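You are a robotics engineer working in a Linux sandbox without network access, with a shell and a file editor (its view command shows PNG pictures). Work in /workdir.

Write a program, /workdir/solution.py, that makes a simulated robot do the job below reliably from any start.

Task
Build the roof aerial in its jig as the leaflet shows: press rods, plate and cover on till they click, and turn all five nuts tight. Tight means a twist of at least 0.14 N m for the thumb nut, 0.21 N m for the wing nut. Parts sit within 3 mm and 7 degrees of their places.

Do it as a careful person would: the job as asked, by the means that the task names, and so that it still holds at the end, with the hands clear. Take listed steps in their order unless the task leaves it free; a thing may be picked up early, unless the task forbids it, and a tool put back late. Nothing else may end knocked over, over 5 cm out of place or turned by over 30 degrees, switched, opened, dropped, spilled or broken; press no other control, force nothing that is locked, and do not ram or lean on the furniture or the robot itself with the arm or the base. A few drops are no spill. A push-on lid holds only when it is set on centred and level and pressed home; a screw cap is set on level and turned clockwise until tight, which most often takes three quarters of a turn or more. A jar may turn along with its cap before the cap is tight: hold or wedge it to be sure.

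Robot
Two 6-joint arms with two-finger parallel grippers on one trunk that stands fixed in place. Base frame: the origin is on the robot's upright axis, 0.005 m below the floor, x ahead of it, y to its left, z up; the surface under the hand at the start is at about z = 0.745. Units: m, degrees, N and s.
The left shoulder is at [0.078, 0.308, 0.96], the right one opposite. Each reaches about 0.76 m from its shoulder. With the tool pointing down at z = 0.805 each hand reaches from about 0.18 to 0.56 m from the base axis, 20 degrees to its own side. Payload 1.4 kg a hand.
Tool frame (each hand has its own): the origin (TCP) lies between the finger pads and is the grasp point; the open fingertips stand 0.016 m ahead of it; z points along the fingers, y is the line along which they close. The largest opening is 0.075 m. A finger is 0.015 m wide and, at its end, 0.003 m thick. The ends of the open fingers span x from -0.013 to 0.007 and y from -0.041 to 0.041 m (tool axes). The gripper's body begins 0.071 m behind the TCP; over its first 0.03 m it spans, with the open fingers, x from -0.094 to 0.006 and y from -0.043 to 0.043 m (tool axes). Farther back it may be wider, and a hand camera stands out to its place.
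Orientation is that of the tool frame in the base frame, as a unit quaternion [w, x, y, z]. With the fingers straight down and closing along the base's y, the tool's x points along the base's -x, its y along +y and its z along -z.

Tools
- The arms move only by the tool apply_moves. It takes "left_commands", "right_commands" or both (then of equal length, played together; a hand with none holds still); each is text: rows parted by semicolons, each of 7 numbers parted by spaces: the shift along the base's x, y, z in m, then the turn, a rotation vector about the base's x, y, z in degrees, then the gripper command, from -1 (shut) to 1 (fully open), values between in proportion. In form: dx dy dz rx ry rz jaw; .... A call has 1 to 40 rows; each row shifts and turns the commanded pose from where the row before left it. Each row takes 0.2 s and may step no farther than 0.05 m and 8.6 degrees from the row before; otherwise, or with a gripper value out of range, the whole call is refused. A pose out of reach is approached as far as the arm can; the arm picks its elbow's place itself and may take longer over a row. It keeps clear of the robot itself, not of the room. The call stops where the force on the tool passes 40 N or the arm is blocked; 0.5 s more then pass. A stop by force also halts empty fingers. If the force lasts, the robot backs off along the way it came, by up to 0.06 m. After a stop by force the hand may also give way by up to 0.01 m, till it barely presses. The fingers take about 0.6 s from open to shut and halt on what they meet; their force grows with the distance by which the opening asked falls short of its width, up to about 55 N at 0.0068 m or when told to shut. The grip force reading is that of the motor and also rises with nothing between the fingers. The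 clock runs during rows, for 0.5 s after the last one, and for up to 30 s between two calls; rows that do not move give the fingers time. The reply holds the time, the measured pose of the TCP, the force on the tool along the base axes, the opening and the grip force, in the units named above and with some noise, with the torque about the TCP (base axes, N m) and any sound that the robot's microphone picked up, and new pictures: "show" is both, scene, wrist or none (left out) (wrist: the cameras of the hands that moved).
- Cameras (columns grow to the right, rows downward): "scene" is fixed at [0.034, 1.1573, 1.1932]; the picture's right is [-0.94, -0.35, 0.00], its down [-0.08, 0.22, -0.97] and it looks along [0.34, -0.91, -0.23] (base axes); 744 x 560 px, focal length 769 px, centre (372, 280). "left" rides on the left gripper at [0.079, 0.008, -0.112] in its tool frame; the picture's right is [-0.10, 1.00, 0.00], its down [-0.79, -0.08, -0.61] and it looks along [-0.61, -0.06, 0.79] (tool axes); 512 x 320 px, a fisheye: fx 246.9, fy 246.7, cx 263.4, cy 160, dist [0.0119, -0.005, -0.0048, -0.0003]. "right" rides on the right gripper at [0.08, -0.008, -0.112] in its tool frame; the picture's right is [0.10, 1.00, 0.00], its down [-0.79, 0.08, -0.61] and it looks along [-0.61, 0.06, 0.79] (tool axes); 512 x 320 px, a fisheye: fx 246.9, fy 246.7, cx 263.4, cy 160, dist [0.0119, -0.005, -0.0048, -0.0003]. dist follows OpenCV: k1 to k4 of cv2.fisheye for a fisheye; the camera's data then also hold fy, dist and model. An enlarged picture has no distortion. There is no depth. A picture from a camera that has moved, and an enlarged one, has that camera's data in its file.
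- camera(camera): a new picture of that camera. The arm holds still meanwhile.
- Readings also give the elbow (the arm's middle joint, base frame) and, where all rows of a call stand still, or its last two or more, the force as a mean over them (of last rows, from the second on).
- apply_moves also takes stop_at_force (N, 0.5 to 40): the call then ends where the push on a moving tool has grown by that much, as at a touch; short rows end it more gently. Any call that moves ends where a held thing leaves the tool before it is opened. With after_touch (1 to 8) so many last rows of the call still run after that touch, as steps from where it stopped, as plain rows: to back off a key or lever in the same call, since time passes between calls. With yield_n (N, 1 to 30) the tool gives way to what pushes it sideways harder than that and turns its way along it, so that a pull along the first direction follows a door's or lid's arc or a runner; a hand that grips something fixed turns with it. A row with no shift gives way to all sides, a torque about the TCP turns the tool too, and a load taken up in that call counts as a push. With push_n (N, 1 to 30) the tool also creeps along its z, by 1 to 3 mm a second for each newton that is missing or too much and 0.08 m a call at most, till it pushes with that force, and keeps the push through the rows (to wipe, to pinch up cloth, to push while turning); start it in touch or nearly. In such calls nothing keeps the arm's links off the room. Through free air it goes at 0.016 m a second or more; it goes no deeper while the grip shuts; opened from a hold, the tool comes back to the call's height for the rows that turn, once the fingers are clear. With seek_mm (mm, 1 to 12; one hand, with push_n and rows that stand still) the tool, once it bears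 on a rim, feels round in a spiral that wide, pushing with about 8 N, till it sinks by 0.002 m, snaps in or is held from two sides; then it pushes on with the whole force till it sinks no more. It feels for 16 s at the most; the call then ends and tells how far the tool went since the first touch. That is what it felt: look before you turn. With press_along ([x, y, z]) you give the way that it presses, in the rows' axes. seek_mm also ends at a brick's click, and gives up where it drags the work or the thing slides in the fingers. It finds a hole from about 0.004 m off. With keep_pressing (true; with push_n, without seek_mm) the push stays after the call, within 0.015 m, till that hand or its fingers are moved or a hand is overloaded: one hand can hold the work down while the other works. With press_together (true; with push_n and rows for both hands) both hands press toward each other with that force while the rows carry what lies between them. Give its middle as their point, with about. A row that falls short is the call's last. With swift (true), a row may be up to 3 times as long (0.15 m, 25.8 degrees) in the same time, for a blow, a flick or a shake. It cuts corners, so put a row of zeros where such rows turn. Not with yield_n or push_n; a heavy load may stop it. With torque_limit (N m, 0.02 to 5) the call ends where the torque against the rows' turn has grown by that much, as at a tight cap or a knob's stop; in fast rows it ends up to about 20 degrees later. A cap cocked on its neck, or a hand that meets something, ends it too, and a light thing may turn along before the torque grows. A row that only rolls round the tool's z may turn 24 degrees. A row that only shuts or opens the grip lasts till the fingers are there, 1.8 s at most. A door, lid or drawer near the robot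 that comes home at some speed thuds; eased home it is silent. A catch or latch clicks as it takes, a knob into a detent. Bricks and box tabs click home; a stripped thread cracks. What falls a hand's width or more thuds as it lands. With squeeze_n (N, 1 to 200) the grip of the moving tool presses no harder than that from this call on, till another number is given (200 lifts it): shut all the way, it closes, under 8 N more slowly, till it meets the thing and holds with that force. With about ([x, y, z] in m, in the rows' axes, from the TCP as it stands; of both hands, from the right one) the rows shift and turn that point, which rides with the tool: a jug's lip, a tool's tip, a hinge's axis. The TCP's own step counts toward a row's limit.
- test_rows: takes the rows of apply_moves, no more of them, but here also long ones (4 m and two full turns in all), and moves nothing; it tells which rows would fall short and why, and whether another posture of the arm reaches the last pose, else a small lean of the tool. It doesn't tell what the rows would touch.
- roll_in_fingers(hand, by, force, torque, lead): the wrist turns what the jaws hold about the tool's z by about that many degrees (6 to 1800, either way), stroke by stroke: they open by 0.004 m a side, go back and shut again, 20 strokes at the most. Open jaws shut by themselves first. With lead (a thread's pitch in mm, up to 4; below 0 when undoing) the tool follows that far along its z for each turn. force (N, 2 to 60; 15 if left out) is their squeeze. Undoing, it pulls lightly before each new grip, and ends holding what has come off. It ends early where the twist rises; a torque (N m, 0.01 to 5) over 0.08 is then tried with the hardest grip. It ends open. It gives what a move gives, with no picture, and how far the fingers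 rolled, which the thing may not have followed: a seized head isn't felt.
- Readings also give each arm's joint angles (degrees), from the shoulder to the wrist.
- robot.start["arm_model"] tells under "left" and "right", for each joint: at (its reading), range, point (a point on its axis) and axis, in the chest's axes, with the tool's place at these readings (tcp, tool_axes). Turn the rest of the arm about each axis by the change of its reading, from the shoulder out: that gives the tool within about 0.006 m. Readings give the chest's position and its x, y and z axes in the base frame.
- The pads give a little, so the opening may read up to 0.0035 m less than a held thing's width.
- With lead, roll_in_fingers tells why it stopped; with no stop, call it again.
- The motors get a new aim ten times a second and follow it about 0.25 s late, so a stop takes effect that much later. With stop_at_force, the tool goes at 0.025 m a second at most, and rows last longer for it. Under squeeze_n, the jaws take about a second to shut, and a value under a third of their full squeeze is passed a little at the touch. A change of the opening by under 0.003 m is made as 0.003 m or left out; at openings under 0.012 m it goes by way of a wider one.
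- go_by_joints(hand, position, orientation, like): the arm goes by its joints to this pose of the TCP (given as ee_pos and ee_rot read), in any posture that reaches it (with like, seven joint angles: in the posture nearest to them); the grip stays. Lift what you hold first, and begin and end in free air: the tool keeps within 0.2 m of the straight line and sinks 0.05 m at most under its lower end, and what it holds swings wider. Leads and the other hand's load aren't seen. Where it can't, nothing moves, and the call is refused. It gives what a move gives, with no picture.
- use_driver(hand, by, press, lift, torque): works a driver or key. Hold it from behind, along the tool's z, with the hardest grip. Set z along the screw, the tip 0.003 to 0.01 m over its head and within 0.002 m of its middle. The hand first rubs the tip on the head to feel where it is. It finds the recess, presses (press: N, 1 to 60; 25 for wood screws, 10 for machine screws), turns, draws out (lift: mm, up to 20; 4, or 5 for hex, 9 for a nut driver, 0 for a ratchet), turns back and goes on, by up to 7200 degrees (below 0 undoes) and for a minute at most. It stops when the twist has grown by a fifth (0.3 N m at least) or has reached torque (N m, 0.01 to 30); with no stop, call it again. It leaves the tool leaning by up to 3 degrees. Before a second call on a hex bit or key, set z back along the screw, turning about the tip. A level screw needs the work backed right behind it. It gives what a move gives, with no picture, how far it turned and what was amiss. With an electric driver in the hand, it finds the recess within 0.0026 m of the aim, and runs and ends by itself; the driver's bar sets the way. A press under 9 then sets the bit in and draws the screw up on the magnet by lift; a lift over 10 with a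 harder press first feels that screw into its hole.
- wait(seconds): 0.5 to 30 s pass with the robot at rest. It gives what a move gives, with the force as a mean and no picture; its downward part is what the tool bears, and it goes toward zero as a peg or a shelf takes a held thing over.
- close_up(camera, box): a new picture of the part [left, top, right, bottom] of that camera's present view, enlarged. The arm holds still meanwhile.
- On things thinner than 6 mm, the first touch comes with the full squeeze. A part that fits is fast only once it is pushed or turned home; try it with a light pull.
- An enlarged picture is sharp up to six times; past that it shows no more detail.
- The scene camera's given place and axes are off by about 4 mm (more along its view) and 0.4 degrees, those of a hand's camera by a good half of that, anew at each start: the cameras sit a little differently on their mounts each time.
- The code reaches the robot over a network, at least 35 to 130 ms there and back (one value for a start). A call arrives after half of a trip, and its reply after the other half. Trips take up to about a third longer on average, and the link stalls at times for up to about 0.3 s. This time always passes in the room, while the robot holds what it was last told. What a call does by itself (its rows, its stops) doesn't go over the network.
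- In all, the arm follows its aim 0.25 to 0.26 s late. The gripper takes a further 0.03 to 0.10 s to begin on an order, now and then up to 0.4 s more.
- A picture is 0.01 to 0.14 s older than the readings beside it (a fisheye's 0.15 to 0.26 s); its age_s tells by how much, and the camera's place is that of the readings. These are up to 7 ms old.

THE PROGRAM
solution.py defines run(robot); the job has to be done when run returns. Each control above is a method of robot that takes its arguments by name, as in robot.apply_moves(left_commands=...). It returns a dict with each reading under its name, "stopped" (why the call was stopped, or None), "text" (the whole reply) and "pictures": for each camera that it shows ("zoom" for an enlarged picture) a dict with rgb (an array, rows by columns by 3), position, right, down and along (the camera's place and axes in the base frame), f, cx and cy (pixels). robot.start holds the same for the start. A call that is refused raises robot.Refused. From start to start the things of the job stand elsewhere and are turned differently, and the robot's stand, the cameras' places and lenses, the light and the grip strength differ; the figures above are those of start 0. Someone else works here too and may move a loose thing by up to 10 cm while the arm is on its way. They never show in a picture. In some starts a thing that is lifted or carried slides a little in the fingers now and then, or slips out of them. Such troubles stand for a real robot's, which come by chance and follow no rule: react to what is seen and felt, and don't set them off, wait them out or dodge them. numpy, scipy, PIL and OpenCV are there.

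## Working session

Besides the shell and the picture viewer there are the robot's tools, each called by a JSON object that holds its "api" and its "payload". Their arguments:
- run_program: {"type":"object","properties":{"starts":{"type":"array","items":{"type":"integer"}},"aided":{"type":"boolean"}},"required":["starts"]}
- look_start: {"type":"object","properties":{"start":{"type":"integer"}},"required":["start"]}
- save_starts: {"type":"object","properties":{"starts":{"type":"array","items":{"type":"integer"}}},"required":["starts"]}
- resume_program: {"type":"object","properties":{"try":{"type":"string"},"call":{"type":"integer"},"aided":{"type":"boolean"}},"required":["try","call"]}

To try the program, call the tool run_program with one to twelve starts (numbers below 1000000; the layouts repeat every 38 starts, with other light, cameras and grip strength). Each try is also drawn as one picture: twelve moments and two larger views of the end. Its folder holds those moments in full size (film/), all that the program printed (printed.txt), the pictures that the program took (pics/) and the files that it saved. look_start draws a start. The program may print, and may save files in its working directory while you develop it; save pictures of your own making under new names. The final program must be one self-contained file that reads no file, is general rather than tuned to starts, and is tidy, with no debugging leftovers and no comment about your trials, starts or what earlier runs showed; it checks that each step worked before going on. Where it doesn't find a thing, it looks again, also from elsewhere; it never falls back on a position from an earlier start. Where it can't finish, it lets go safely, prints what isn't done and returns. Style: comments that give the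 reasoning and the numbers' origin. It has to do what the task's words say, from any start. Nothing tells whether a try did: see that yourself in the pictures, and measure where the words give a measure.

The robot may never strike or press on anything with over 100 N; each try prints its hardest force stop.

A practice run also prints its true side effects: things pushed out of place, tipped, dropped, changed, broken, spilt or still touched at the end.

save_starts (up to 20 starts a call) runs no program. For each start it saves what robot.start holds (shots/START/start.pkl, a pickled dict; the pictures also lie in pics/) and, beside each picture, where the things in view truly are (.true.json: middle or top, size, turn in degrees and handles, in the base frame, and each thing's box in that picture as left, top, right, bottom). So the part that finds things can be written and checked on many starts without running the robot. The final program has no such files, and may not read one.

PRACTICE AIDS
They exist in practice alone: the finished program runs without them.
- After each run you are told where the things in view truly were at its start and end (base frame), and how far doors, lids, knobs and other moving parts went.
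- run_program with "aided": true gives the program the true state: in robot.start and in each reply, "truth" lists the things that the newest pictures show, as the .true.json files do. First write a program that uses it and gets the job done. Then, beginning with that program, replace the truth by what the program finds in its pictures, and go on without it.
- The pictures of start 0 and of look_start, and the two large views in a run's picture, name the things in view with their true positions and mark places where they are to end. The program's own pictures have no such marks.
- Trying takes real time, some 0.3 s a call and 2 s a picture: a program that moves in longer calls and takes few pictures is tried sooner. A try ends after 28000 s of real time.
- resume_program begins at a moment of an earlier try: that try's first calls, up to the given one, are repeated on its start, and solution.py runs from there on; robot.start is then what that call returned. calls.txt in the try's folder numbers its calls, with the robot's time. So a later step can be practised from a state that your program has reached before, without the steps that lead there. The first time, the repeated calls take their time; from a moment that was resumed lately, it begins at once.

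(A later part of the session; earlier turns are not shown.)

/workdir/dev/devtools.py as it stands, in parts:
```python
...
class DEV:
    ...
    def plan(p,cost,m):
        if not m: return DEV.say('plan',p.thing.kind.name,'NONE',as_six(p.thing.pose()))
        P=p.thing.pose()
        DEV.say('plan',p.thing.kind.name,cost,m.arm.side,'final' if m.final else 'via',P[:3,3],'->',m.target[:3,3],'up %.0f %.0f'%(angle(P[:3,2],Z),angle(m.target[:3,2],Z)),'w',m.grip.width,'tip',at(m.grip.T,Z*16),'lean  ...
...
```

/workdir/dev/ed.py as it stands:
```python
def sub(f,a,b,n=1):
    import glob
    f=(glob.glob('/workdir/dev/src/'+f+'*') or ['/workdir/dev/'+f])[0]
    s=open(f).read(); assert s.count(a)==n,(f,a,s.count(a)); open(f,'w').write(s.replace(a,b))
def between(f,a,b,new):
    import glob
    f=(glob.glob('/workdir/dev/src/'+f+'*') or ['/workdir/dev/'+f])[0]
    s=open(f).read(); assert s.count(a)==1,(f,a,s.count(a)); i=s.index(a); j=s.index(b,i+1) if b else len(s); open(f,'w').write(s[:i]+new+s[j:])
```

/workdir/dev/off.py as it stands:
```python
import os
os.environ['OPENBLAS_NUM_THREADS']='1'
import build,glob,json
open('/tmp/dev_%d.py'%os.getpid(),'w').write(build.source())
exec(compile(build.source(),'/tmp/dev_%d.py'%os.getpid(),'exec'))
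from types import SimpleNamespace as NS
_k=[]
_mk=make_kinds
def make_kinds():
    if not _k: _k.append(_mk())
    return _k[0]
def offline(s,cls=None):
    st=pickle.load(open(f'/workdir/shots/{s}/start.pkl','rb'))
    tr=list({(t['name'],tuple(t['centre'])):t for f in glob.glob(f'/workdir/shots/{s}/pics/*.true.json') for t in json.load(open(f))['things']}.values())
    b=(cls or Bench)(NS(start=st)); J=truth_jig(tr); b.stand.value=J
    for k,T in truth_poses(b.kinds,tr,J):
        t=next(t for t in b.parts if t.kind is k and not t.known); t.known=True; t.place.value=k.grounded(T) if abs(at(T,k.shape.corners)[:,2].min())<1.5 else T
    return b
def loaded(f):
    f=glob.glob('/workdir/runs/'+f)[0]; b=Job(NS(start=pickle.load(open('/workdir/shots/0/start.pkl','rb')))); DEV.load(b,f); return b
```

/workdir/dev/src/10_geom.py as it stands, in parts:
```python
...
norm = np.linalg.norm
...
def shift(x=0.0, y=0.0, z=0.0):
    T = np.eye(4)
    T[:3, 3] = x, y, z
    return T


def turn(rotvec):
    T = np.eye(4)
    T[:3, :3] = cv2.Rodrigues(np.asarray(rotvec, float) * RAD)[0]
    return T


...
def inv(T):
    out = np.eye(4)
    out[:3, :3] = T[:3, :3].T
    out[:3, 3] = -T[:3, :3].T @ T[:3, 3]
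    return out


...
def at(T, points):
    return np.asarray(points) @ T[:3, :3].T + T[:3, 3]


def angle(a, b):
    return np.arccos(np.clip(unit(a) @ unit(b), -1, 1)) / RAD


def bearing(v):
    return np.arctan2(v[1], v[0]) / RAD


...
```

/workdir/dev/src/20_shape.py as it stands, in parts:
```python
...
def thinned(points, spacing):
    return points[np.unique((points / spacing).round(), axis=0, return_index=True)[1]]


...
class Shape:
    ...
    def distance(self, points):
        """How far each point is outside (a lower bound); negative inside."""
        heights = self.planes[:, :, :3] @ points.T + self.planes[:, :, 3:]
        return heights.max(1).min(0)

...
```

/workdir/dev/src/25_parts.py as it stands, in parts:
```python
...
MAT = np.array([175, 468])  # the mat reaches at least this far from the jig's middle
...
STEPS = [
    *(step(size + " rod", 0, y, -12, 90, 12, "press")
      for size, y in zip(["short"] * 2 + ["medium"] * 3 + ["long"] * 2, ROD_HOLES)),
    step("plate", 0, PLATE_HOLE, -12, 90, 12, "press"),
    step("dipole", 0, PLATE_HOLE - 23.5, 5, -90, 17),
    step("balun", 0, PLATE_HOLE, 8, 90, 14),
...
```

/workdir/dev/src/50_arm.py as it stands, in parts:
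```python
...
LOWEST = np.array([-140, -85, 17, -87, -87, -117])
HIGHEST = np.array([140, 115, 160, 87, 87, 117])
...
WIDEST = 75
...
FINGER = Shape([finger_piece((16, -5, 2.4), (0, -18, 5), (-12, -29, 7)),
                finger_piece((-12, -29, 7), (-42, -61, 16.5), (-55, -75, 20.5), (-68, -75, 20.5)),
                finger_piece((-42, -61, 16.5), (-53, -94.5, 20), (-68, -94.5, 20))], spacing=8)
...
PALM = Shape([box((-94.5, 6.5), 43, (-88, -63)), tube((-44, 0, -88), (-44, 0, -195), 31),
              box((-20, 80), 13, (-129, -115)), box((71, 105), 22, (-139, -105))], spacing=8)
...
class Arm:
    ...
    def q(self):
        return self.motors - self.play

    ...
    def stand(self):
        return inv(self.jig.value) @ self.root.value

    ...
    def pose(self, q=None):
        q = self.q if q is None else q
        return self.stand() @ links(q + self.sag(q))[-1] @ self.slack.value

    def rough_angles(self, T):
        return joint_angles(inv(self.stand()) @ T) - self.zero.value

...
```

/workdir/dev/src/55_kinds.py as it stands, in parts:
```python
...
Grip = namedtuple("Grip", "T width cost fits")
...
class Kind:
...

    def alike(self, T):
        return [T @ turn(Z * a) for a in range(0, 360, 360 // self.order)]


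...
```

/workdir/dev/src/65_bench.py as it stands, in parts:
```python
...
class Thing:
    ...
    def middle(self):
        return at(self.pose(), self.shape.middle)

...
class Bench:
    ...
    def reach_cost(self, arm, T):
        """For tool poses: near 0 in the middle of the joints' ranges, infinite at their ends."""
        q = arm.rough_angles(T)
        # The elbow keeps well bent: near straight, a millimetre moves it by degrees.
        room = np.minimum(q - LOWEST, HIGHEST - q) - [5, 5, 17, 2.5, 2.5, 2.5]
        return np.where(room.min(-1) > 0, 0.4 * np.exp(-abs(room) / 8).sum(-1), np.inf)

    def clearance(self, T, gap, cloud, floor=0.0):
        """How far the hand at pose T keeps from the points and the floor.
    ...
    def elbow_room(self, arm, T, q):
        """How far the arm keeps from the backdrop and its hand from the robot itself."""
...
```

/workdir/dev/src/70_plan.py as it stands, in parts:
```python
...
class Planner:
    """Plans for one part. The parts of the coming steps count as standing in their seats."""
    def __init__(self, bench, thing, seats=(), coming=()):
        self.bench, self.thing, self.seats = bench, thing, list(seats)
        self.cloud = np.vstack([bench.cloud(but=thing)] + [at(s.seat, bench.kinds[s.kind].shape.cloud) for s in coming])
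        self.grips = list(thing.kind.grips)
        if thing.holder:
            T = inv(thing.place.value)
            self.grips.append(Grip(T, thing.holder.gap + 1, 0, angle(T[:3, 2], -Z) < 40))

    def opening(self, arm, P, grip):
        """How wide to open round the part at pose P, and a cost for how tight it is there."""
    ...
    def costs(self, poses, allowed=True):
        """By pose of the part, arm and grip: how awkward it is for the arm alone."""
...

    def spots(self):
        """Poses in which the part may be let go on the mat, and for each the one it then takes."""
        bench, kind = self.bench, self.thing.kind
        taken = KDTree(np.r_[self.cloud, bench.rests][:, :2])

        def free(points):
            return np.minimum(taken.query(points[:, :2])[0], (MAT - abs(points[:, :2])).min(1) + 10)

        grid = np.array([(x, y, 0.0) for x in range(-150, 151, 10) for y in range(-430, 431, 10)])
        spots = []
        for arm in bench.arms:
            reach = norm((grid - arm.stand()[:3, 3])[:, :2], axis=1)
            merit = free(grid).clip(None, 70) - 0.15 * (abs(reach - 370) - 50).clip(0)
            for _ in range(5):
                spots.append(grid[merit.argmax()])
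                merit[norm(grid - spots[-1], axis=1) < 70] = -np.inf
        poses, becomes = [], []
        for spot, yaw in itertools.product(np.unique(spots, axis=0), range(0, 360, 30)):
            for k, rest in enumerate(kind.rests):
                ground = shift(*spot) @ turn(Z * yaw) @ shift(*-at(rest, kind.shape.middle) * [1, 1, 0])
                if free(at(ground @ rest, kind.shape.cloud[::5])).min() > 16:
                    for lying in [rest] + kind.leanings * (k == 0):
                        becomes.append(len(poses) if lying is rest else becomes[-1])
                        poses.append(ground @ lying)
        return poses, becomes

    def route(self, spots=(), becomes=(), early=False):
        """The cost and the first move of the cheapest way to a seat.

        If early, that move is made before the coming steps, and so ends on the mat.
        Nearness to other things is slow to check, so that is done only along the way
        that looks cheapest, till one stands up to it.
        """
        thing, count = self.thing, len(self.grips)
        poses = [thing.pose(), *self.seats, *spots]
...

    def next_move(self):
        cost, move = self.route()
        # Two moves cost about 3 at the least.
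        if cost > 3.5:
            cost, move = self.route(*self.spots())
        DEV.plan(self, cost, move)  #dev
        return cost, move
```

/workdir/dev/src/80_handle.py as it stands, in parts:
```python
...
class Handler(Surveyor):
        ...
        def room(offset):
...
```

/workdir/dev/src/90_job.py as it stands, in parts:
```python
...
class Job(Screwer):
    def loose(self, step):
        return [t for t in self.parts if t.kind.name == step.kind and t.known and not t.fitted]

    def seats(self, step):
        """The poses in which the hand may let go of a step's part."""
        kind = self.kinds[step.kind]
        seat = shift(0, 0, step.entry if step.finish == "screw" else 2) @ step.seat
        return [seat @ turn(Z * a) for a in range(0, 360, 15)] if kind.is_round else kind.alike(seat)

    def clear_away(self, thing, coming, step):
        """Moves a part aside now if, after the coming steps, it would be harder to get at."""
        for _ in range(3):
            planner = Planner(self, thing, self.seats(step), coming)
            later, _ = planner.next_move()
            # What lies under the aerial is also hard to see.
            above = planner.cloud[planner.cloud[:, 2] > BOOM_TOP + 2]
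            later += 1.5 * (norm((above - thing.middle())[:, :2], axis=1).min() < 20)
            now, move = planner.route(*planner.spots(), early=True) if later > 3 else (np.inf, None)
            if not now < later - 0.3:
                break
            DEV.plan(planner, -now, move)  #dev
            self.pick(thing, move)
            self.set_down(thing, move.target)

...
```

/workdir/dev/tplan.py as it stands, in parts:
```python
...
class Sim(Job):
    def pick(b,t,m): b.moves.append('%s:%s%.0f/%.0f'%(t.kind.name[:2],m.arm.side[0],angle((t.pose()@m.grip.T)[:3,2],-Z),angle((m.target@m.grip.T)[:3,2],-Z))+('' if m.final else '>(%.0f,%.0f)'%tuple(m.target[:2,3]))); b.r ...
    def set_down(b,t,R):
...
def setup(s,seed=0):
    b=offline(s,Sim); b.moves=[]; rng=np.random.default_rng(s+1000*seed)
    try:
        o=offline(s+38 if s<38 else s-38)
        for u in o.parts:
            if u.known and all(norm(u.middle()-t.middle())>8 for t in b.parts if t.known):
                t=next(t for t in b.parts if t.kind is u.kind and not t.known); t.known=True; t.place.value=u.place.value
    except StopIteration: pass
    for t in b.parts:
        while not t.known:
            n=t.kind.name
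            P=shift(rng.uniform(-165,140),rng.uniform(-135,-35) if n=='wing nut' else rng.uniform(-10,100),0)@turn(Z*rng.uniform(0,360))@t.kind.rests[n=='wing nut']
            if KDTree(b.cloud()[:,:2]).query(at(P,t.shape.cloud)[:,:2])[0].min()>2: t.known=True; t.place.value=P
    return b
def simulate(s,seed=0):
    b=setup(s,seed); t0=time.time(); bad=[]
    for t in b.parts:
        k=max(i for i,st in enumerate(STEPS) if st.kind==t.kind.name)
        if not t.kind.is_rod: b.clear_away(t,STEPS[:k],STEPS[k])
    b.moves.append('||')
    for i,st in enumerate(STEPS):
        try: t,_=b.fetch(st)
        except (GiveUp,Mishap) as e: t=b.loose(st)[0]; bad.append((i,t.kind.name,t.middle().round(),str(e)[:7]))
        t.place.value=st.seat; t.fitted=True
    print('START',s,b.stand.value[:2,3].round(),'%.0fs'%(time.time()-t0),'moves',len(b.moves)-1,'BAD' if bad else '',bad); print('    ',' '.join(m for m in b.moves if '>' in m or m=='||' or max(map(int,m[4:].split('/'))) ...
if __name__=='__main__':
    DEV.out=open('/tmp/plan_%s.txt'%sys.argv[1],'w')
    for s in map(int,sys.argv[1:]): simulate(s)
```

```bash
cd /workdir/dev; cat > t8.py <<'E'
from tplan import *
def why(b,t,coming=()):
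    p=Planner(b,t,coming=coming); P=t.pose(); c=p.costs([P])[0].reshape(2,-1)
    print(t.kind.name,t.middle().round(),'yaw %.0f'%bearing(P[:3,1]),'dist',[round(norm((t.middle()-a.stand()[:3,3])[:2])) for a in b.arms],'reachable',np.isfinite(c).sum(1))
    for a,cc in zip(b.arms,c):
        out=[]
        for i in np.argsort(cc)[:60]:
            if np.isfinite(cc[i]):
                g=p.grips[i]; T=P@g.T; out.append((round(float(p.opening(a,P,g)[1]),1),round(min(b.elbow_room(a,W,a.rough_angles(W)) for W in(T,T@shift(0,0,-38)))),round(b.clearance(T,g.width+6,p.cloud),1),round(angle(T[:3,2],-Z)),round(g.width)))
        print('  ',a.side,' '.join('%s/e%s/c%s/l%s/w%s'%o for o in sorted(out,key=lambda o:-min(o[1:3]))[:6]))
        if not out:
            T=P@np.array([g.T for g in p.grips]); T=T[T[:,2,2]<-.3]; q=a.rough_angles(T); room=(np.minimum(q-LOWEST,HIGHEST-q)-[5,5,17,2.5,2.5,2.5]).min(1); i=room.argmax(); print('      best',room[i].round(1),q[i],round(angle(T[i,:3,2],-Z)))
def near(b,x,y): return min(b.parts,key=lambda t:norm(t.middle()[:2]-(x,y)))
if __name__=='__main__':
  for s,L in {0:[(216,291),(136,239),(20,-31),(32,-117),(120,-63)],4:[(-160,219)],6:[(221,300),(130,68),(142,-215),(32,-98)],7:[(-117,252),(-172,-56)],8:[(136,239)],9:[(-45,456)],12:[(34,-131)],14:[(0,-422)],15:[(203,292)],17:[(-166,-102)],18:[(136,240),(135,54),(138,129)]}.items():
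    b=setup(s); print('START',s)
    for p in L: why(b,near(b,*p))
E
python t8.py
```

```text
START 0
short rod [216. 291.   8.] yaw 58 dist [679, 794] reachable [2 0]
   left inf/e26/c-19.1/l50/w28 inf/e25/c-20.4/l50/w28
   right 
      best -5.4 [  34.    92.8   36.   -16.8  -19.5 -119.9] 69
balun [136. 239.  17.] yaw 90 dist [612, 699] reachable [2 0]
   left inf/e51/c-2.4/l40/w11 inf/e51/c-15.3/l50/w11
   right 
      best -20.2 [35.2 83.9 13.8 76.   7.7 50.4] 10
thumb nut [ 20. -31.   8.] yaw 17 dist [645, 464] reachable [ 4 59]
   left inf/e128/c-5.6/l40/w22 inf/e129/c-9.7/l50/w22 inf/e119/c-12.0/l50/w22 inf/e119/c-20.5/l50/w22
   right inf/e89/c-1.6/l0/w22 inf/e87/c-2.0/l0/w22 inf/e72/c-4.5/l10/w22 inf/e88/c-5.3/l0/w22 inf/e102/c-5.4/l10/w22 inf/e117/c-5.5/l20/w22
wing nut [  32. -117.    7.] yaw 105 dist [714, 453] reachable [ 0 33]
   left 
      best 9.0 [-43.8  83.9  43.  -15.2 -33.1 -12.2] 72
   right inf/e82/c-5.3/l18/w33 inf/e73/c-5.5/l28/w33 inf/e105/c-5.5/l28/w33 inf/e92/c-5.6/l8/w33 inf/e100/c-5.6/l38/w33 inf/e105/c-5.8/l18/w33
wing nut [120. -63.   7.] yaw 91 dist [742, 551] reachable [0 0]
   left 
      best -20.2 [-44.   85.4  13.8  92.9  13.4 132.8] 18
   right 
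      best -20.2 [-6.2 91.6 13.8 83.5 67.7 99.6] 68
START 4
plate [-160.  219.   17.] yaw 72 dist [243, 447] reachable [12 12]
   left inf/e-32/c13.9/l10/w50 inf/e-33/c11.9/l10/w50 inf/e-44/c-4.7/l40/w50 inf/e-45/c13.0/l0/w50 inf/e-45/c15.0/l0/w50 inf/e-46/c-4.6/l40/w50
   right inf/e-12/c13.0/l0/w50 inf/e-12/c15.0/l0/w50 inf/e-17/c11.9/l10/w50 inf/e-18/c13.9/l10/w50 inf/e-28/c11.0/l20/w50 inf/e-29/c12.9/l20/w50
START 6
medium rod [221. 300.   8.] yaw 27 dist [667, 855] reachable [2 0]
   left inf/e2/c-5.1/l45/w8 inf/e2/c-5.1/l45/w8
   right 
      best -20.2 [34.1 88.  13.8 76.5 40.  87.3] 40
cover [130.  68.  15.] yaw 85 dist [665, 664] reachable [0 0]
   left 
      best -20.2 [-32.6  87.5  13.8 103.   32.8 129.7] 40
   right 
      best -20.2 [14.3 93.7 13.8 38.2 65.5 53.1] 70
strap [ 142. -215.   19.] yaw 0 dist [856, 629] reachable [0 3]
   left 
      best -20.2 [-39.2  86.8  13.8  72.4  -7.2 134.6] 10
   right 0.0/e19/c8.5/l46/w27 0.0/e20/c8.2/l38/w27 0.4/e18/c0.3/l54/w27
wing nut [ 32. -98.   7.] yaw -25 dist [696, 525] reachable [0 7]
   left 
      best 26.5 [-49.1  75.9  60.5 -21.6  26.5  11.6] 68
   right inf/e108/c-6.7/l18/w33 inf/e127/c-6.9/l28/w33 inf/e107/c-7.1/l18/w33 inf/e125/c-7.1/l28/w33 inf/e129/c-7.9/l38/w33 inf/e127/c-8.1/l38/w33
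START 7
plate [-117.  252.   17.] yaw -161 dist [151, 623] reachable [7 2]
   left inf/e11/c-0.4/l20/w50 inf/e11/c-2.3/l20/w50 inf/e-10/c14.2/l10/w50 inf/e12/c-11.3/l30/w50 inf/e11/c-11.7/l30/w50 inf/e11/c-15.2/l40/w50
   right inf/e-55/c9.4/l50/w50 inf/e-56/c8.1/l50/w50
wing nut [-172.  -56.    7.] yaw 17 dist [337, 321] reachable [33 14]
   left inf/e-3/c1.1/l32/w33 inf/e-4/c1.6/l22/w33 inf/e-4/c3.5/l22/w33 inf/e-5/c2.8/l32/w33 inf/e-6/c2.2/l12/w33 inf/e-6/c4.2/l12/w33
   right inf/e-3/c1.1/l32/w33 inf/e-4/c1.6/l22/w33 inf/e-4/c3.5/l22/w33 inf/e-5/c2.8/l32/w33 inf/e-6/c2.2/l12/w33 inf/e-6/c4.2/l12/w33
START 8
balun [136. 239.  17.] yaw 90 dist [648, 752] reachable [2 0]
   left inf/e51/c-2.9/l40/w11 inf/e51/c-17.4/l50/w11
   right 
      best -20.2 [34.8 85.1 13.8 74.5  7.6 48.8] 10
START 9
medium rod [-45. 456.   8.] yaw 167 dist [372, 842] reachable [72  0]
   left 0.0/e139/c6.5/l0/w28 0.0/e148/c5.4/l10/w28 0.0/e137/c4.5/l0/w28 0.0/e144/c4.4/l20/w28 0.0/e132/c3.5/l0/w8 0.0/e132/c3.5/l0/w8
   right 
      best -20.2 [64.5 97.4 13.8 -0.7 12.7  4.7] 70
START 12
wing nut [  34. -131.    7.] yaw 53 dist [540, 488] reachable [0 9]
   left 
      best -20.2 [-53.1  91.   13.8 103.5  53.  123.9] 58
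   right inf/e91/c-5.4/l8/w33 inf/e90/c-5.5/l8/w33 inf/e105/c-6.4/l18/w33 inf/e104/c-7.0/l18/w33 inf/e113/c-7.3/l28/w33 inf/e112/c-7.4/l28/w33
START 14
reflector [   0. -422.   58.] yaw 180 dist [722, 336] reachable [ 0 13]
   left 
      best 8.6 [-55.8  81.9  42.6 -11.2 -30.  -12.1] 70
   right 0.0/e100/c87.2/l0/w12 0.0/e95/c86.3/l10/w12 0.0/e81/c85.6/l20/w12 0.0/e80/c86.5/l10/w12 0.0/e55/c85.3/l30/w12 0.0/e42/c72.8/l40/w12
START 15
short rod [203. 292.   8.] yaw 126 dist [655, 898] reachable [2 0]
   left inf/e5/c0.7/l50/w28 inf/e6/c-0.5/l50/w28
   right 
      best -20.2 [44.9 95.4 13.8  1.1 -9.3 -3.4] 70
START 17
wing nut [-166. -102.    7.] yaw -53 dist [521, 192] reachable [7 6]
   left inf/e-33/c3.3/l18/w33 inf/e-35/c1.4/l18/w33 inf/e-52/c0.6/l28/w33 inf/e-52/c1.0/l48/w33 inf/e-54/c2.4/l28/w33 inf/e-55/c1.6/l38/w33
   right inf/e7/c-1.0/l32/w33 inf/e6/c-3.0/l32/w33 inf/e-49/c-1.8/l38/w33 inf/e-50/c-0.3/l38/w33 inf/e-55/c3.1/l28/w33 inf/e-56/c1.3/l28/w33
START 18
balun [136. 240.  17.] yaw 90 dist [615, 819] reachable [2 0]
   left inf/e51/c-2.5/l40/w11 inf/e51/c-15.3/l50/w11
   right 
      best -20.2 [42.2 85.3 13.8 73.7  6.9 43.3] 10
thumb nut [135.  54.   8.] yaw 48 dist [646, 698] reachable [4 0]
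   left inf/e40/c-8.8/l40/w22 inf/e41/c-12.5/l50/w22 inf/e37/c-15.7/l50/w22 inf/e25/c-17.8/l50/w22
   right 
      best 30.8 [ 27.3  73.6  64.8 -27.6  15.6   5.9] 70
thumb nut [138. 129.   8.] yaw -37 dist [630, 746] reachable [5 0]
   left inf/e40/c-8.8/l40/w22 inf/e24/c-11.6/l40/w22 inf/e41/c-13.4/l50/w22 inf/e32/c-20.2/l50/w22 inf/e25/c-20.6/l50/w22
   right 
      best -7.2 [32.1 91.3 26.8 -7.3 15.9  5.9] 70
```

```bash
cd /workdir/dev; cat > e.py <<'E'
from ed import *
between('70_plan','''    def spots(self):''','''    def route(self''','''    def odd_grips(self, draws=300000):
        """Grips drawn at random that reach the part as it lies, for when none of the usual ones does."""
        P, shape = self.thing.pose(), self.thing.shape
        random = np.random.default_rng(0)
        T = np.tile(np.eye(4), (draws, 1, 1))
        T[:, :3, :3] = Rotation.random(draws, random).as_matrix()
        on_blade = random.uniform([-5, 0, 7], [4, 0, 13.5], (draws, 3))
        T[:, :3, 3] = random.choice(shape.cloud, draws) - np.einsum("nij,nj->ni", T[:, :3, :3], on_blade)
        T = T[((P @ T)[:, 2, :3] @ PALM.corners.T).min(1) + (P @ T)[:, 2, 3] > 5]
        for arm in self.bench.arms:
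            near = T[np.isfinite(self.bench.reach_cost(arm, P @ T))][:6000]
            grips = sorted(filter(None, map(self.thing.kind.holding, near)), key=lambda grip: grip.cost)
            yield from itertools.islice((g for g in grips if np.isfinite(self.opening(arm, P, g)[1])), 60)

    def spots(self):
        """Poses in which the part may be let go on the mat, and for each the one it then takes."""
        bench, kind = self.bench, self.thing.kind
        pitch, corner = 5, -MAT - 150
        cells = np.mgrid[corner[0]:-corner[0]:pitch, corner[1]:-corner[1]:pitch].transpose(1, 2, 0)
        free = KDTree(np.r_[self.cloud, bench.rests][:, :2]).query(cells)[0]
        free = np.minimum(free, (MAT - abs(cells)).min(2) + 20)
        grid = cells[::2, ::2][(abs(cells[::2, ::2]) < MAT - 20).all(2)]
        # A hand is freest 370 mm from its shoulder, and away from the trunk.
        strain = [(abs(norm(grid - arm.stand()[:2, 3], axis=1) - 370) - 40).clip(0) for arm in bench.arms]
        strain = np.array(strain + [np.maximum(*strain)]) + (300 - at(bench.stand.value, grid @ np.eye(2, 3))[:, 0]).clip(0)
        poses, becomes = [], []
        for yaw, (k, rest) in itertools.product(range(0, 360, 30), enumerate(kind.rests)):
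            ground = turn(Z * yaw) @ shift(*-at(rest, kind.shape.middle) * [1, 1, 0])
            outline = thinned(at(ground @ rest, kind.shape.cloud)[:, :2], 10)
            room = free[tuple(((grid[:, None] + outline - corner) / pitch).round().astype(int).T)].min(0)
            chosen = set()
            for merit in np.where(room > 12, room.clip(None, 50) - 0.2 * strain, -np.inf):
                for _ in range(4):
                    chosen |= {merit.argmax()} if np.isfinite(merit.max()) else set()
                    merit[norm(grid - grid[merit.argmax()], axis=1) < 70] = -np.inf
            for spot, lying in itertools.product(grid[list(chosen)], [rest] + kind.leanings * (k == 0)):
                becomes.append(len(poses) if lying is rest else becomes[-1])
                poses.append(shift(*spot) @ ground @ lying)
        return poses, becomes

''')
between('70_plan','''    def next_move(self):''',None,'''    def next_move(self, early=False):
        cost, move = (np.inf, None) if early else self.route()
        # Two moves cost about 3 at the least.
        if cost > 3.5:
            spots = self.spots()
            cost, move = self.route(*spots, early)
            if not move and not self.thing.holder and (early or not self.coming):
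                self.grips += Planner(self.bench, self.thing).odd_grips()
                cost, move = self.route(*spots, early)
        DEV.plan(self, cost, move)  #dev
        return cost, move

''')
sub('70_plan','self.bench, self.thing, self.seats = bench, thing, list(seats)','self.bench, self.thing, self.seats, self.coming = bench, thing, list(seats), coming')
sub('55_kinds','''    def alike(self, T):''','''    def holding(self, T):
        """The grip that the fingers get by closing at T, if friction keeps the part in it."""
        points = at(inv(T), np.r_[self.shape.cloud, self.shape.corners])
        outside = FINGER.solids[0].planes
        outside = outside[abs(outside[:, 1]) < 0.01]
        outside = (points @ outside[:, :3].T + outside[:, 3]).max(1)
        # It has to come to the same if the blades are off by a millimetre or two.
        sure, maybe = points[outside < -2], points[outside < 1]
        if len(sure) < 2 or not 6 < np.ptp(sure[:, 1]) < WIDEST - 12 or np.ptp(maybe[:, 1]) > np.ptp(sure[:, 1]) + 1.2:
            return None
        low, high = sure[:, 1].min(), sure[:, 1].max()
        one, other = sure[sure[:, 1] < low + 0.5, ::2], sure[sure[:, 1] > high - 0.5, ::2]
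        skew = norm(one[:, None] - other, axis=2).min() / (high - low)
        T = T @ shift(0, (low + high) / 2, 0)
        # The pads' friction is about 0.4; half of it is counted on.
        if skew < 0.2 and PALM.distance(at(inv(T), self.shape.cloud)).min() > 5:
            return Grip(T, high - low, 1.5 + 10 * skew + norm(at(T, Z * 10) - self.shape.middle) / 30, False)

    def alike(self, T):''')
sub('90_job','''planner.route(*planner.spots(), early=True) if later > 3 else (np.inf, None)''','''planner.next_move(early=True) if later > 3 else (np.inf, None)''')
sub('90_job','''            DEV.plan(planner, -now, move)  #dev\n''','')
sub('tplan.py','''    for t in b.parts:
        k=max(i for i,st in enumerate(STEPS) if st.kind==t.kind.name)
        if not t.kind.is_rod: b.clear_away(t,STEPS[:k],STEPS[k])
    b.moves.append('||')
    for i,st in enumerate(STEPS):
''','''    seen=[]
    for i,st in enumerate(STEPS):
        C=KDTree(at(st.seat,b.kinds[st.kind].shape.cloud)[:,:2])
        for t in b.parts:
            k=max(i for i,st in enumerate(STEPS) if st.kind==t.kind.name)
            if not t.fitted and t.kind.name!=st.kind and t not in seen and C.query(t.middle()[:2])[0]<130:
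                seen.append(t); n=len(b.moves); b.clear_away(t,STEPS[i:k],STEPS[k]); b.moves[n:]=[m+'@%d'%i for m in b.moves[n:]]
''')
sub('tplan.py',"""'>(%.0f,%.0f)'%tuple(m.target[:2,3])))""","""'>'+'!'*int(m.grip.cost>1.4)+'(%.0f,%.0f)'%tuple(m.target[:2,3])))""")
E
python e.py
cat > all.sh <<'E'
(python tplan.py 0 1 2 3 4 5 6 7 8 9 > /tmp/a.txt 2>&1 &  python tplan.py 10 11 12 13 14 15 16 17 18 19 > /tmp/b.txt 2>&1; wait); cat /tmp/a.txt /tmp/b.txt
E
bash all.sh
```

```text
START 0 [ 486. -135.] 51s moves 31  []
     ba:l42/42>!(-135,82)@0 sh:l35/35>!(-118,421) sh:l40/38>(-105,412) th:r0/0>(-95,-98)@2 me:l10/68>(-115,432) th:r6/6>!(-85,-258)@5 co:r0/0>(-135,162)@5 wi:r24/44>!(-145,-278)@6 wi:r1/1>!(-145,13)@7 wi:r2/2>(-65,-199)@7 wi:r28/40>(-145,-398) wi:r28/40>(-145,-398)
START 1 [468. -62.] 32s moves 28  []
     sh:l15/15>(-84,-4) sh:l40/38>(-115,92) th:l30/30>(-145,42)@3 th:r0/0>(-95,-248)@5 wi:r28/40>(-135,122)@6 wi:r12/12>(-145,-269)@6 wi:r3/3>!(-140,-190)@7 wi:r28/40>(-145,-398) wi:r28/40>(-135,132)
START 2 [472. -44.] 29s moves 29  []
     sh:l50/50>(-95,-15) sh:r20/58>(-55,142) th:l30/30>(-145,-178)@3 th:r0/0>(-145,-128)@4 wi:r2/2>(-135,-287)@7 wi:r11/11>!(-126,152)@7 wi:r2/2>(-75,-219)@7 wi:r28/40>(-65,-408) wi:r28/40>(-65,-408) wi:r28/40>(-85,-228)
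START 3 [386.  65.] 25s moves 27  []
     th:l10/10>(25,432)@2 co:l0/0>(-65,442)@4 th:l0/0>(55,352)@5 wi:r18/18>(-90,-220)@6 lo:l40/38>(95,322) wi:r25/45>!(75,-408)@7 wi:r28/40>(-145,-158)@7 wi:r28/40>(75,-268)
START 4 [ 364. -112.] 17s moves 26  []
     pl:r6/6>!(125,-18)@0 th:r0/0>(115,-138)@3 th:r0/0>(-135,162)@5 wi:l18/50>(-125,232)@6 lo:l20/58>(45,432) wi:r38/30>(115,-288)@7 wi:r38/30>(65,-138)@7
START 5 [ 385. -105.] 24s moves 29  []
     co:r10/10>(-135,132)@2 th:r0/0>(75,-118)@5 wi:r28/28>(-75,-219)@5 lo:l20/20>(65,349) lo:l40/38>(5,362) wi:r2/2>(55,-417)@7 wi:r22/22>(135,73)@7 wi:r28/40>(55,-408) wi:r28/40>(75,-188) wi:l28/40>(-135,72)
START 6 [529. -79.] 53s moves 26 BAD [(12, 'cover', array([130.,  68.,  15.]), 'no grip'), (17, 'strap', array([ 142., -215.,   19.]), 'no grip'), (19, 'wing nut', array([ 32., -98.,   7.]), 'no grip')]
     me:r40/38>(-125,72) th:r0/0>(-135,-258)@3 me:l22/10>(-18,443) me:l40/38>(-75,432) me:l40/40>!(-104,68) me:l40/38>(-125,72) wi:r28/40>(-135,82)@5 lo:l18/69>(-95,-28) wi:r28/40>(-135,162)@8 ba:l30/30>(-125,32)
START 7 [359.  68.] 40s moves 30  []
     pl:l10/10>!(-105,-8)@0 co:l8/8>(115,322)@2 th:l0/0>(45,392)@3 me:l10/68>(105,392) me:l20/58>(125,82) wi:l28/40>(115,412)@6 lo:l40/38>(45,432) wi:r2/2>(65,-297)@7 wi:r4/4>!(-85,-219)@7 wi:r18/50>(55,-408) wi:r28/40>(55,-408)
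START 8 [ 521. -102.] 12s moves 26  []
     ba:l47/47>!(-145,82)@0 co:l10/10>(-135,162)@2 th:r30/30>(-105,-258)@4 wi:r22/22>(-140,-190)@5 wi:r28/40>(-145,-398)@7 wi:r28/40>(-65,-218)@7 wi:r28/40>(-65,-408)
START 9 [444.  21.] 21s moves 28  []
     th:l20/20>(55,332)@2 th:l10/10>(-135,62)@3 co:l20/20>(-125,-118)@4 me:l20/58>(-85,442) wi:r18/18>(-110,130)@6 wi:r28/40>(-85,-228)@6 wi:r2/2>(-65,-287)@7 wi:l28/40>(-105,-218) wi:r18/50>(-65,-408)
START 10 [414. -84.] 26s moves 30  []
     th:r0/0>(-135,72)@4 th:r0/0>(-145,142)@4 co:r20/20>(75,-208)@4 me:l25/48>(-45,432) wi:r2/2>(-110,24)@5 wi:r22/22>(-75,-267)@6 lo:l19/38>(-55,-28) wi:r2/2>(-150,-406)@7 wi:r28/40>(65,-268) wi:r18/50>(-125,232) wi:r18/50>(-125,232)
START 11 [398.  -4.] 39s moves 31  []
     pl:l0/0>(-105,-68)@0 me:l35/38>(-55,422) co:l0/0>(-135,62)@4 me:l15/15>(-48,401) me:l40/38>(-55,422) th:r10/10>(-65,-228)@6 wi:l28/40>(-125,232)@6 lo:l0/0>(42,381) lo:l40/38>(-35,382) wi:r28/40>(75,-408)@7 wi:r2/2>(75,-297)@8 wi:r28/40>(75,-268)
START 12 [433.  84.] 41s moves 30  []
     pl:l0/0>(-135,102)@0 sh:l0/0>(-76,98) sh:l20/58>(-55,2) th:l0/0>(-35,432)@4 wi:l2/2>(-100,424)@5 lo:l20/58>(25,392) wi:l2/2>(-45,353)@7 wi:r16/16>!(-76,-248)@7 wi:l28/40>(-145,-258) wi:l28/40>(-85,-248) wi:l28/40>(-85,-248)
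START 13 [406. -83.] 41s moves 31  []
     sh:l21/48>(45,442) th:r0/0>(-145,42)@3 co:r0/0>(65,-248)@4 me:l10/68>(85,392) lo:l20/20>(65,349) lo:l40/38>(5,362) wi:r8/8>(-85,-249)@7 wi:l12/12>(15,423)@7 wi:r22/22>(-65,-217)@7 wi:l48/20>(-135,122)@7 wi:l28/40>(-135,52) wi:r28/40>(-135,192)
START 14 [378.  81.] 13s moves 27  []
     sh:l20/58>(65,322) co:l0/0>(-25,432)@3 th:l0/0>(-135,-108)@4 wi:l48/20>(-65,-228)@6 wi:l28/40>(135,332)@6 lo:l15/50>(-45,-98) wi:l38/30>(135,92)@7 re:r0/0>(35,-427)
START 15 [509.  24.] 33s moves 32  []
     sh:l20/20>(-105,-25) sh:r40/38>(-145,-18) sh:l44/44>!(-158,-198) sh:r10/68>(-75,162) th:l20/20>(-65,442)@2 co:l0/0>(-135,72)@2 th:l0/0>(-55,332)@4 me:l20/58>(-85,-78) wi:r32/32>(-130,-210)@6 wi:r18/50>(-135,-278)@7 wi:r32/32>(-135,163)@7 wi:r28/40>(-65,-208) wi:l28/40>(-135,-208)
START 16 [406. -32.] 23s moves 28  []
     sh:l20/20>(-78,123) sh:r40/38>(-55,-8) co:l10/10>(-135,82)@2 th:r0/0>(-65,-98)@3 th:l0/0>(65,342)@3 wi:r28/40>(-145,-158)@7 wi:r28/40>(-145,-398)@7 wi:r22/22>(-85,-267)@7 wi:r18/50>(75,-198)
START 17 [389. -95.] 42s moves 30  []
     th:l10/10>(-135,112)@3 me:l40/38>(55,442) co:r0/0>(75,-108)@4 me:l20/58>(-25,442) wi:l2/2>(65,343)@6 lo:l10/68>(65,412) wi:r22/22>(-85,-267)@7 wi:r28/40>(65,-408)@7 wi:l21/21>!(-75,423)@8 wi:l28/40>(-135,52) wi:l28/40>(-135,52)
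START 18 [521.  14.] 35s moves 30  []
     ba:l42/42>!(-135,192)@0 th:l23/23>!(-125,402)@2 th:l30/30>!(-85,342)@3 lo:l0/50>(-126,-242) lo:r10/68>(-105,-48) wi:r20/20>!(-90,-266)@6 wi:r48/20>(-115,-208)@6 lo:l45/45>(-98,1) lo:l40/38>(-135,-18) wi:r28/40>(-135,-138)@7 wi:r28/40>(-65,-408)
START 19 [476.   6.] 28s moves 28  []
     sh:l20/58>(-75,2) th:l0/0>(-45,432)@2 me:l0/0>(-44,28) me:l40/38>(-125,152) wi:r42/42>(-120,-220)@5 wi:r22/22>(-150,-280)@6 wi:r28/40>(-145,-158)@6 wi:r28/40>(-115,-218) wi:r28/40>(-115,-228)
```

```bash
cd /workdir/dev; cat > t9.py <<'E'
from t8 import *
b=setup(6); 
for i,st in enumerate(STEPS[:17]):
    t=b.loose(st)[0]; t.place.value=st.seat; t.fitted=True
st=STEPS[17]; t=b.loose(st)[0]; p=Planner(b,t,b.seats(st))
c=p.costs(p.seats,np.array([g.fits for g in p.grips])); n=len(p.grips)
for r,S in enumerate(p.seats):
  for i in np.argsort(c[r])[:10]:
    g=p.grips[i%n]; a=b.arms[i//n]; T=S@g.T
    if np.isfinite(c[r,i]): print(r,a.side,c[r,i],p.opening(a,S,g),at(g.T,Z*16),T[:3,2].round(2),b.clearance(T,g.width,p.cloud))
O=list(p.odd_grips()); print(len(O),[ (at(g.T,Z*16),round(g.width)) for g in O[:5]])
E
python t9.py
```

```text
0 right 0.6330906 (np.float64(30.0), inf) [18.  0. -5.] [ 0.  0. -1.] -0.08100000000000009
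0 right 0.64559966 (np.float64(30.0), inf) [-18.   0.  -5.] [ 0.  0. -1.] -0.08100000000000009
0 right 0.6630178 (np.float64(30.0), inf) [18.  0. -5.] [ 0.  0. -1.] -0.08100000000000009
0 right 0.6705356 (np.float64(38.0), np.float64(0.003902298114574309)) [0. 0. 5.] [ 0.  0. -1.] 7.27956368802738
0 right 0.6935064 (np.float64(30.0), inf) [-19.2   0.   -4.9] [-0.  -0.2 -1. ] -0.09982847997763922
0 right 0.7075883 (np.float64(30.0), inf) [16.8  0.  -4.9] [-0.  -0.2 -1. ] -5.822863506271988
0 right 0.71851444 (np.float64(32.129891132173086), inf) [18.  -1.9 -4.8] [ 0.1 -0.  -1. ] -0.7976178347917416
0 right 0.7200497 (np.float64(30.0), inf) [16.8  0.  -4.9] [-0.  -0.2 -1. ] -0.10578213178336433
0 right 0.72085977 (np.float64(30.40016830595513), inf) [-18.   -1.   -4.9] [ 0.1 -0.  -1. ] -0.5533483180687357
0 right 0.72361577 (np.float64(39.04881436578687), np.float64(0.004801165496296218)) [ 0.  -1.   5.1] [ 0.1 -0.  -1. ] 6.968624097380947
1 right 0.6330906 (np.float64(30.0), inf) [-18.   0.  -5.] [ 0.  0. -1.] -0.08100000000000364
1 right 0.64559966 (np.float64(30.0), inf) [18.  0. -5.] [ 0.  0. -1.] -0.08100000000000186
1 right 0.6630178 (np.float64(30.0), inf) [-18.   0.  -5.] [ 0.  0. -1.] -0.08100000000000364
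1 right 0.6705356 (np.float64(38.0), np.float64(0.003902298114574309)) [0. 0. 5.] [ 0.  0. -1.] 7.27956368802738
1 right 0.6935064 (np.float64(30.0), inf) [19.2  0.  -4.9] [-0.  -0.2 -1. ] -0.099828479977641
1 right 0.7075883 (np.float64(30.0), inf) [-16.8   0.   -4.9] [-0.  -0.2 -1. ] -5.822863506271988
1 right 0.71851444 (np.float64(32.129891132173086), inf) [-18.    1.9  -4.8] [ 0.1 -0.  -1. ] -0.7976178347917414
1 right 0.7200497 (np.float64(30.0), inf) [-16.8   0.   -4.9] [-0.  -0.2 -1. ] -0.10578213178336789
1 right 0.72085977 (np.float64(30.40016830595513), inf) [18.   1.  -4.9] [ 0.1 -0.  -1. ] -0.553348318068734
1 right 0.72361577 (np.float64(39.04881436578687), np.float64(0.004801165496296218)) [0.  1.  5.1] [ 0.1 -0.  -1. ] 6.968624097380946
2 [(array([-5.2,  1.3,  4.8]), 33), (array([5.1, 4.7, 2. ]), 26)]
```

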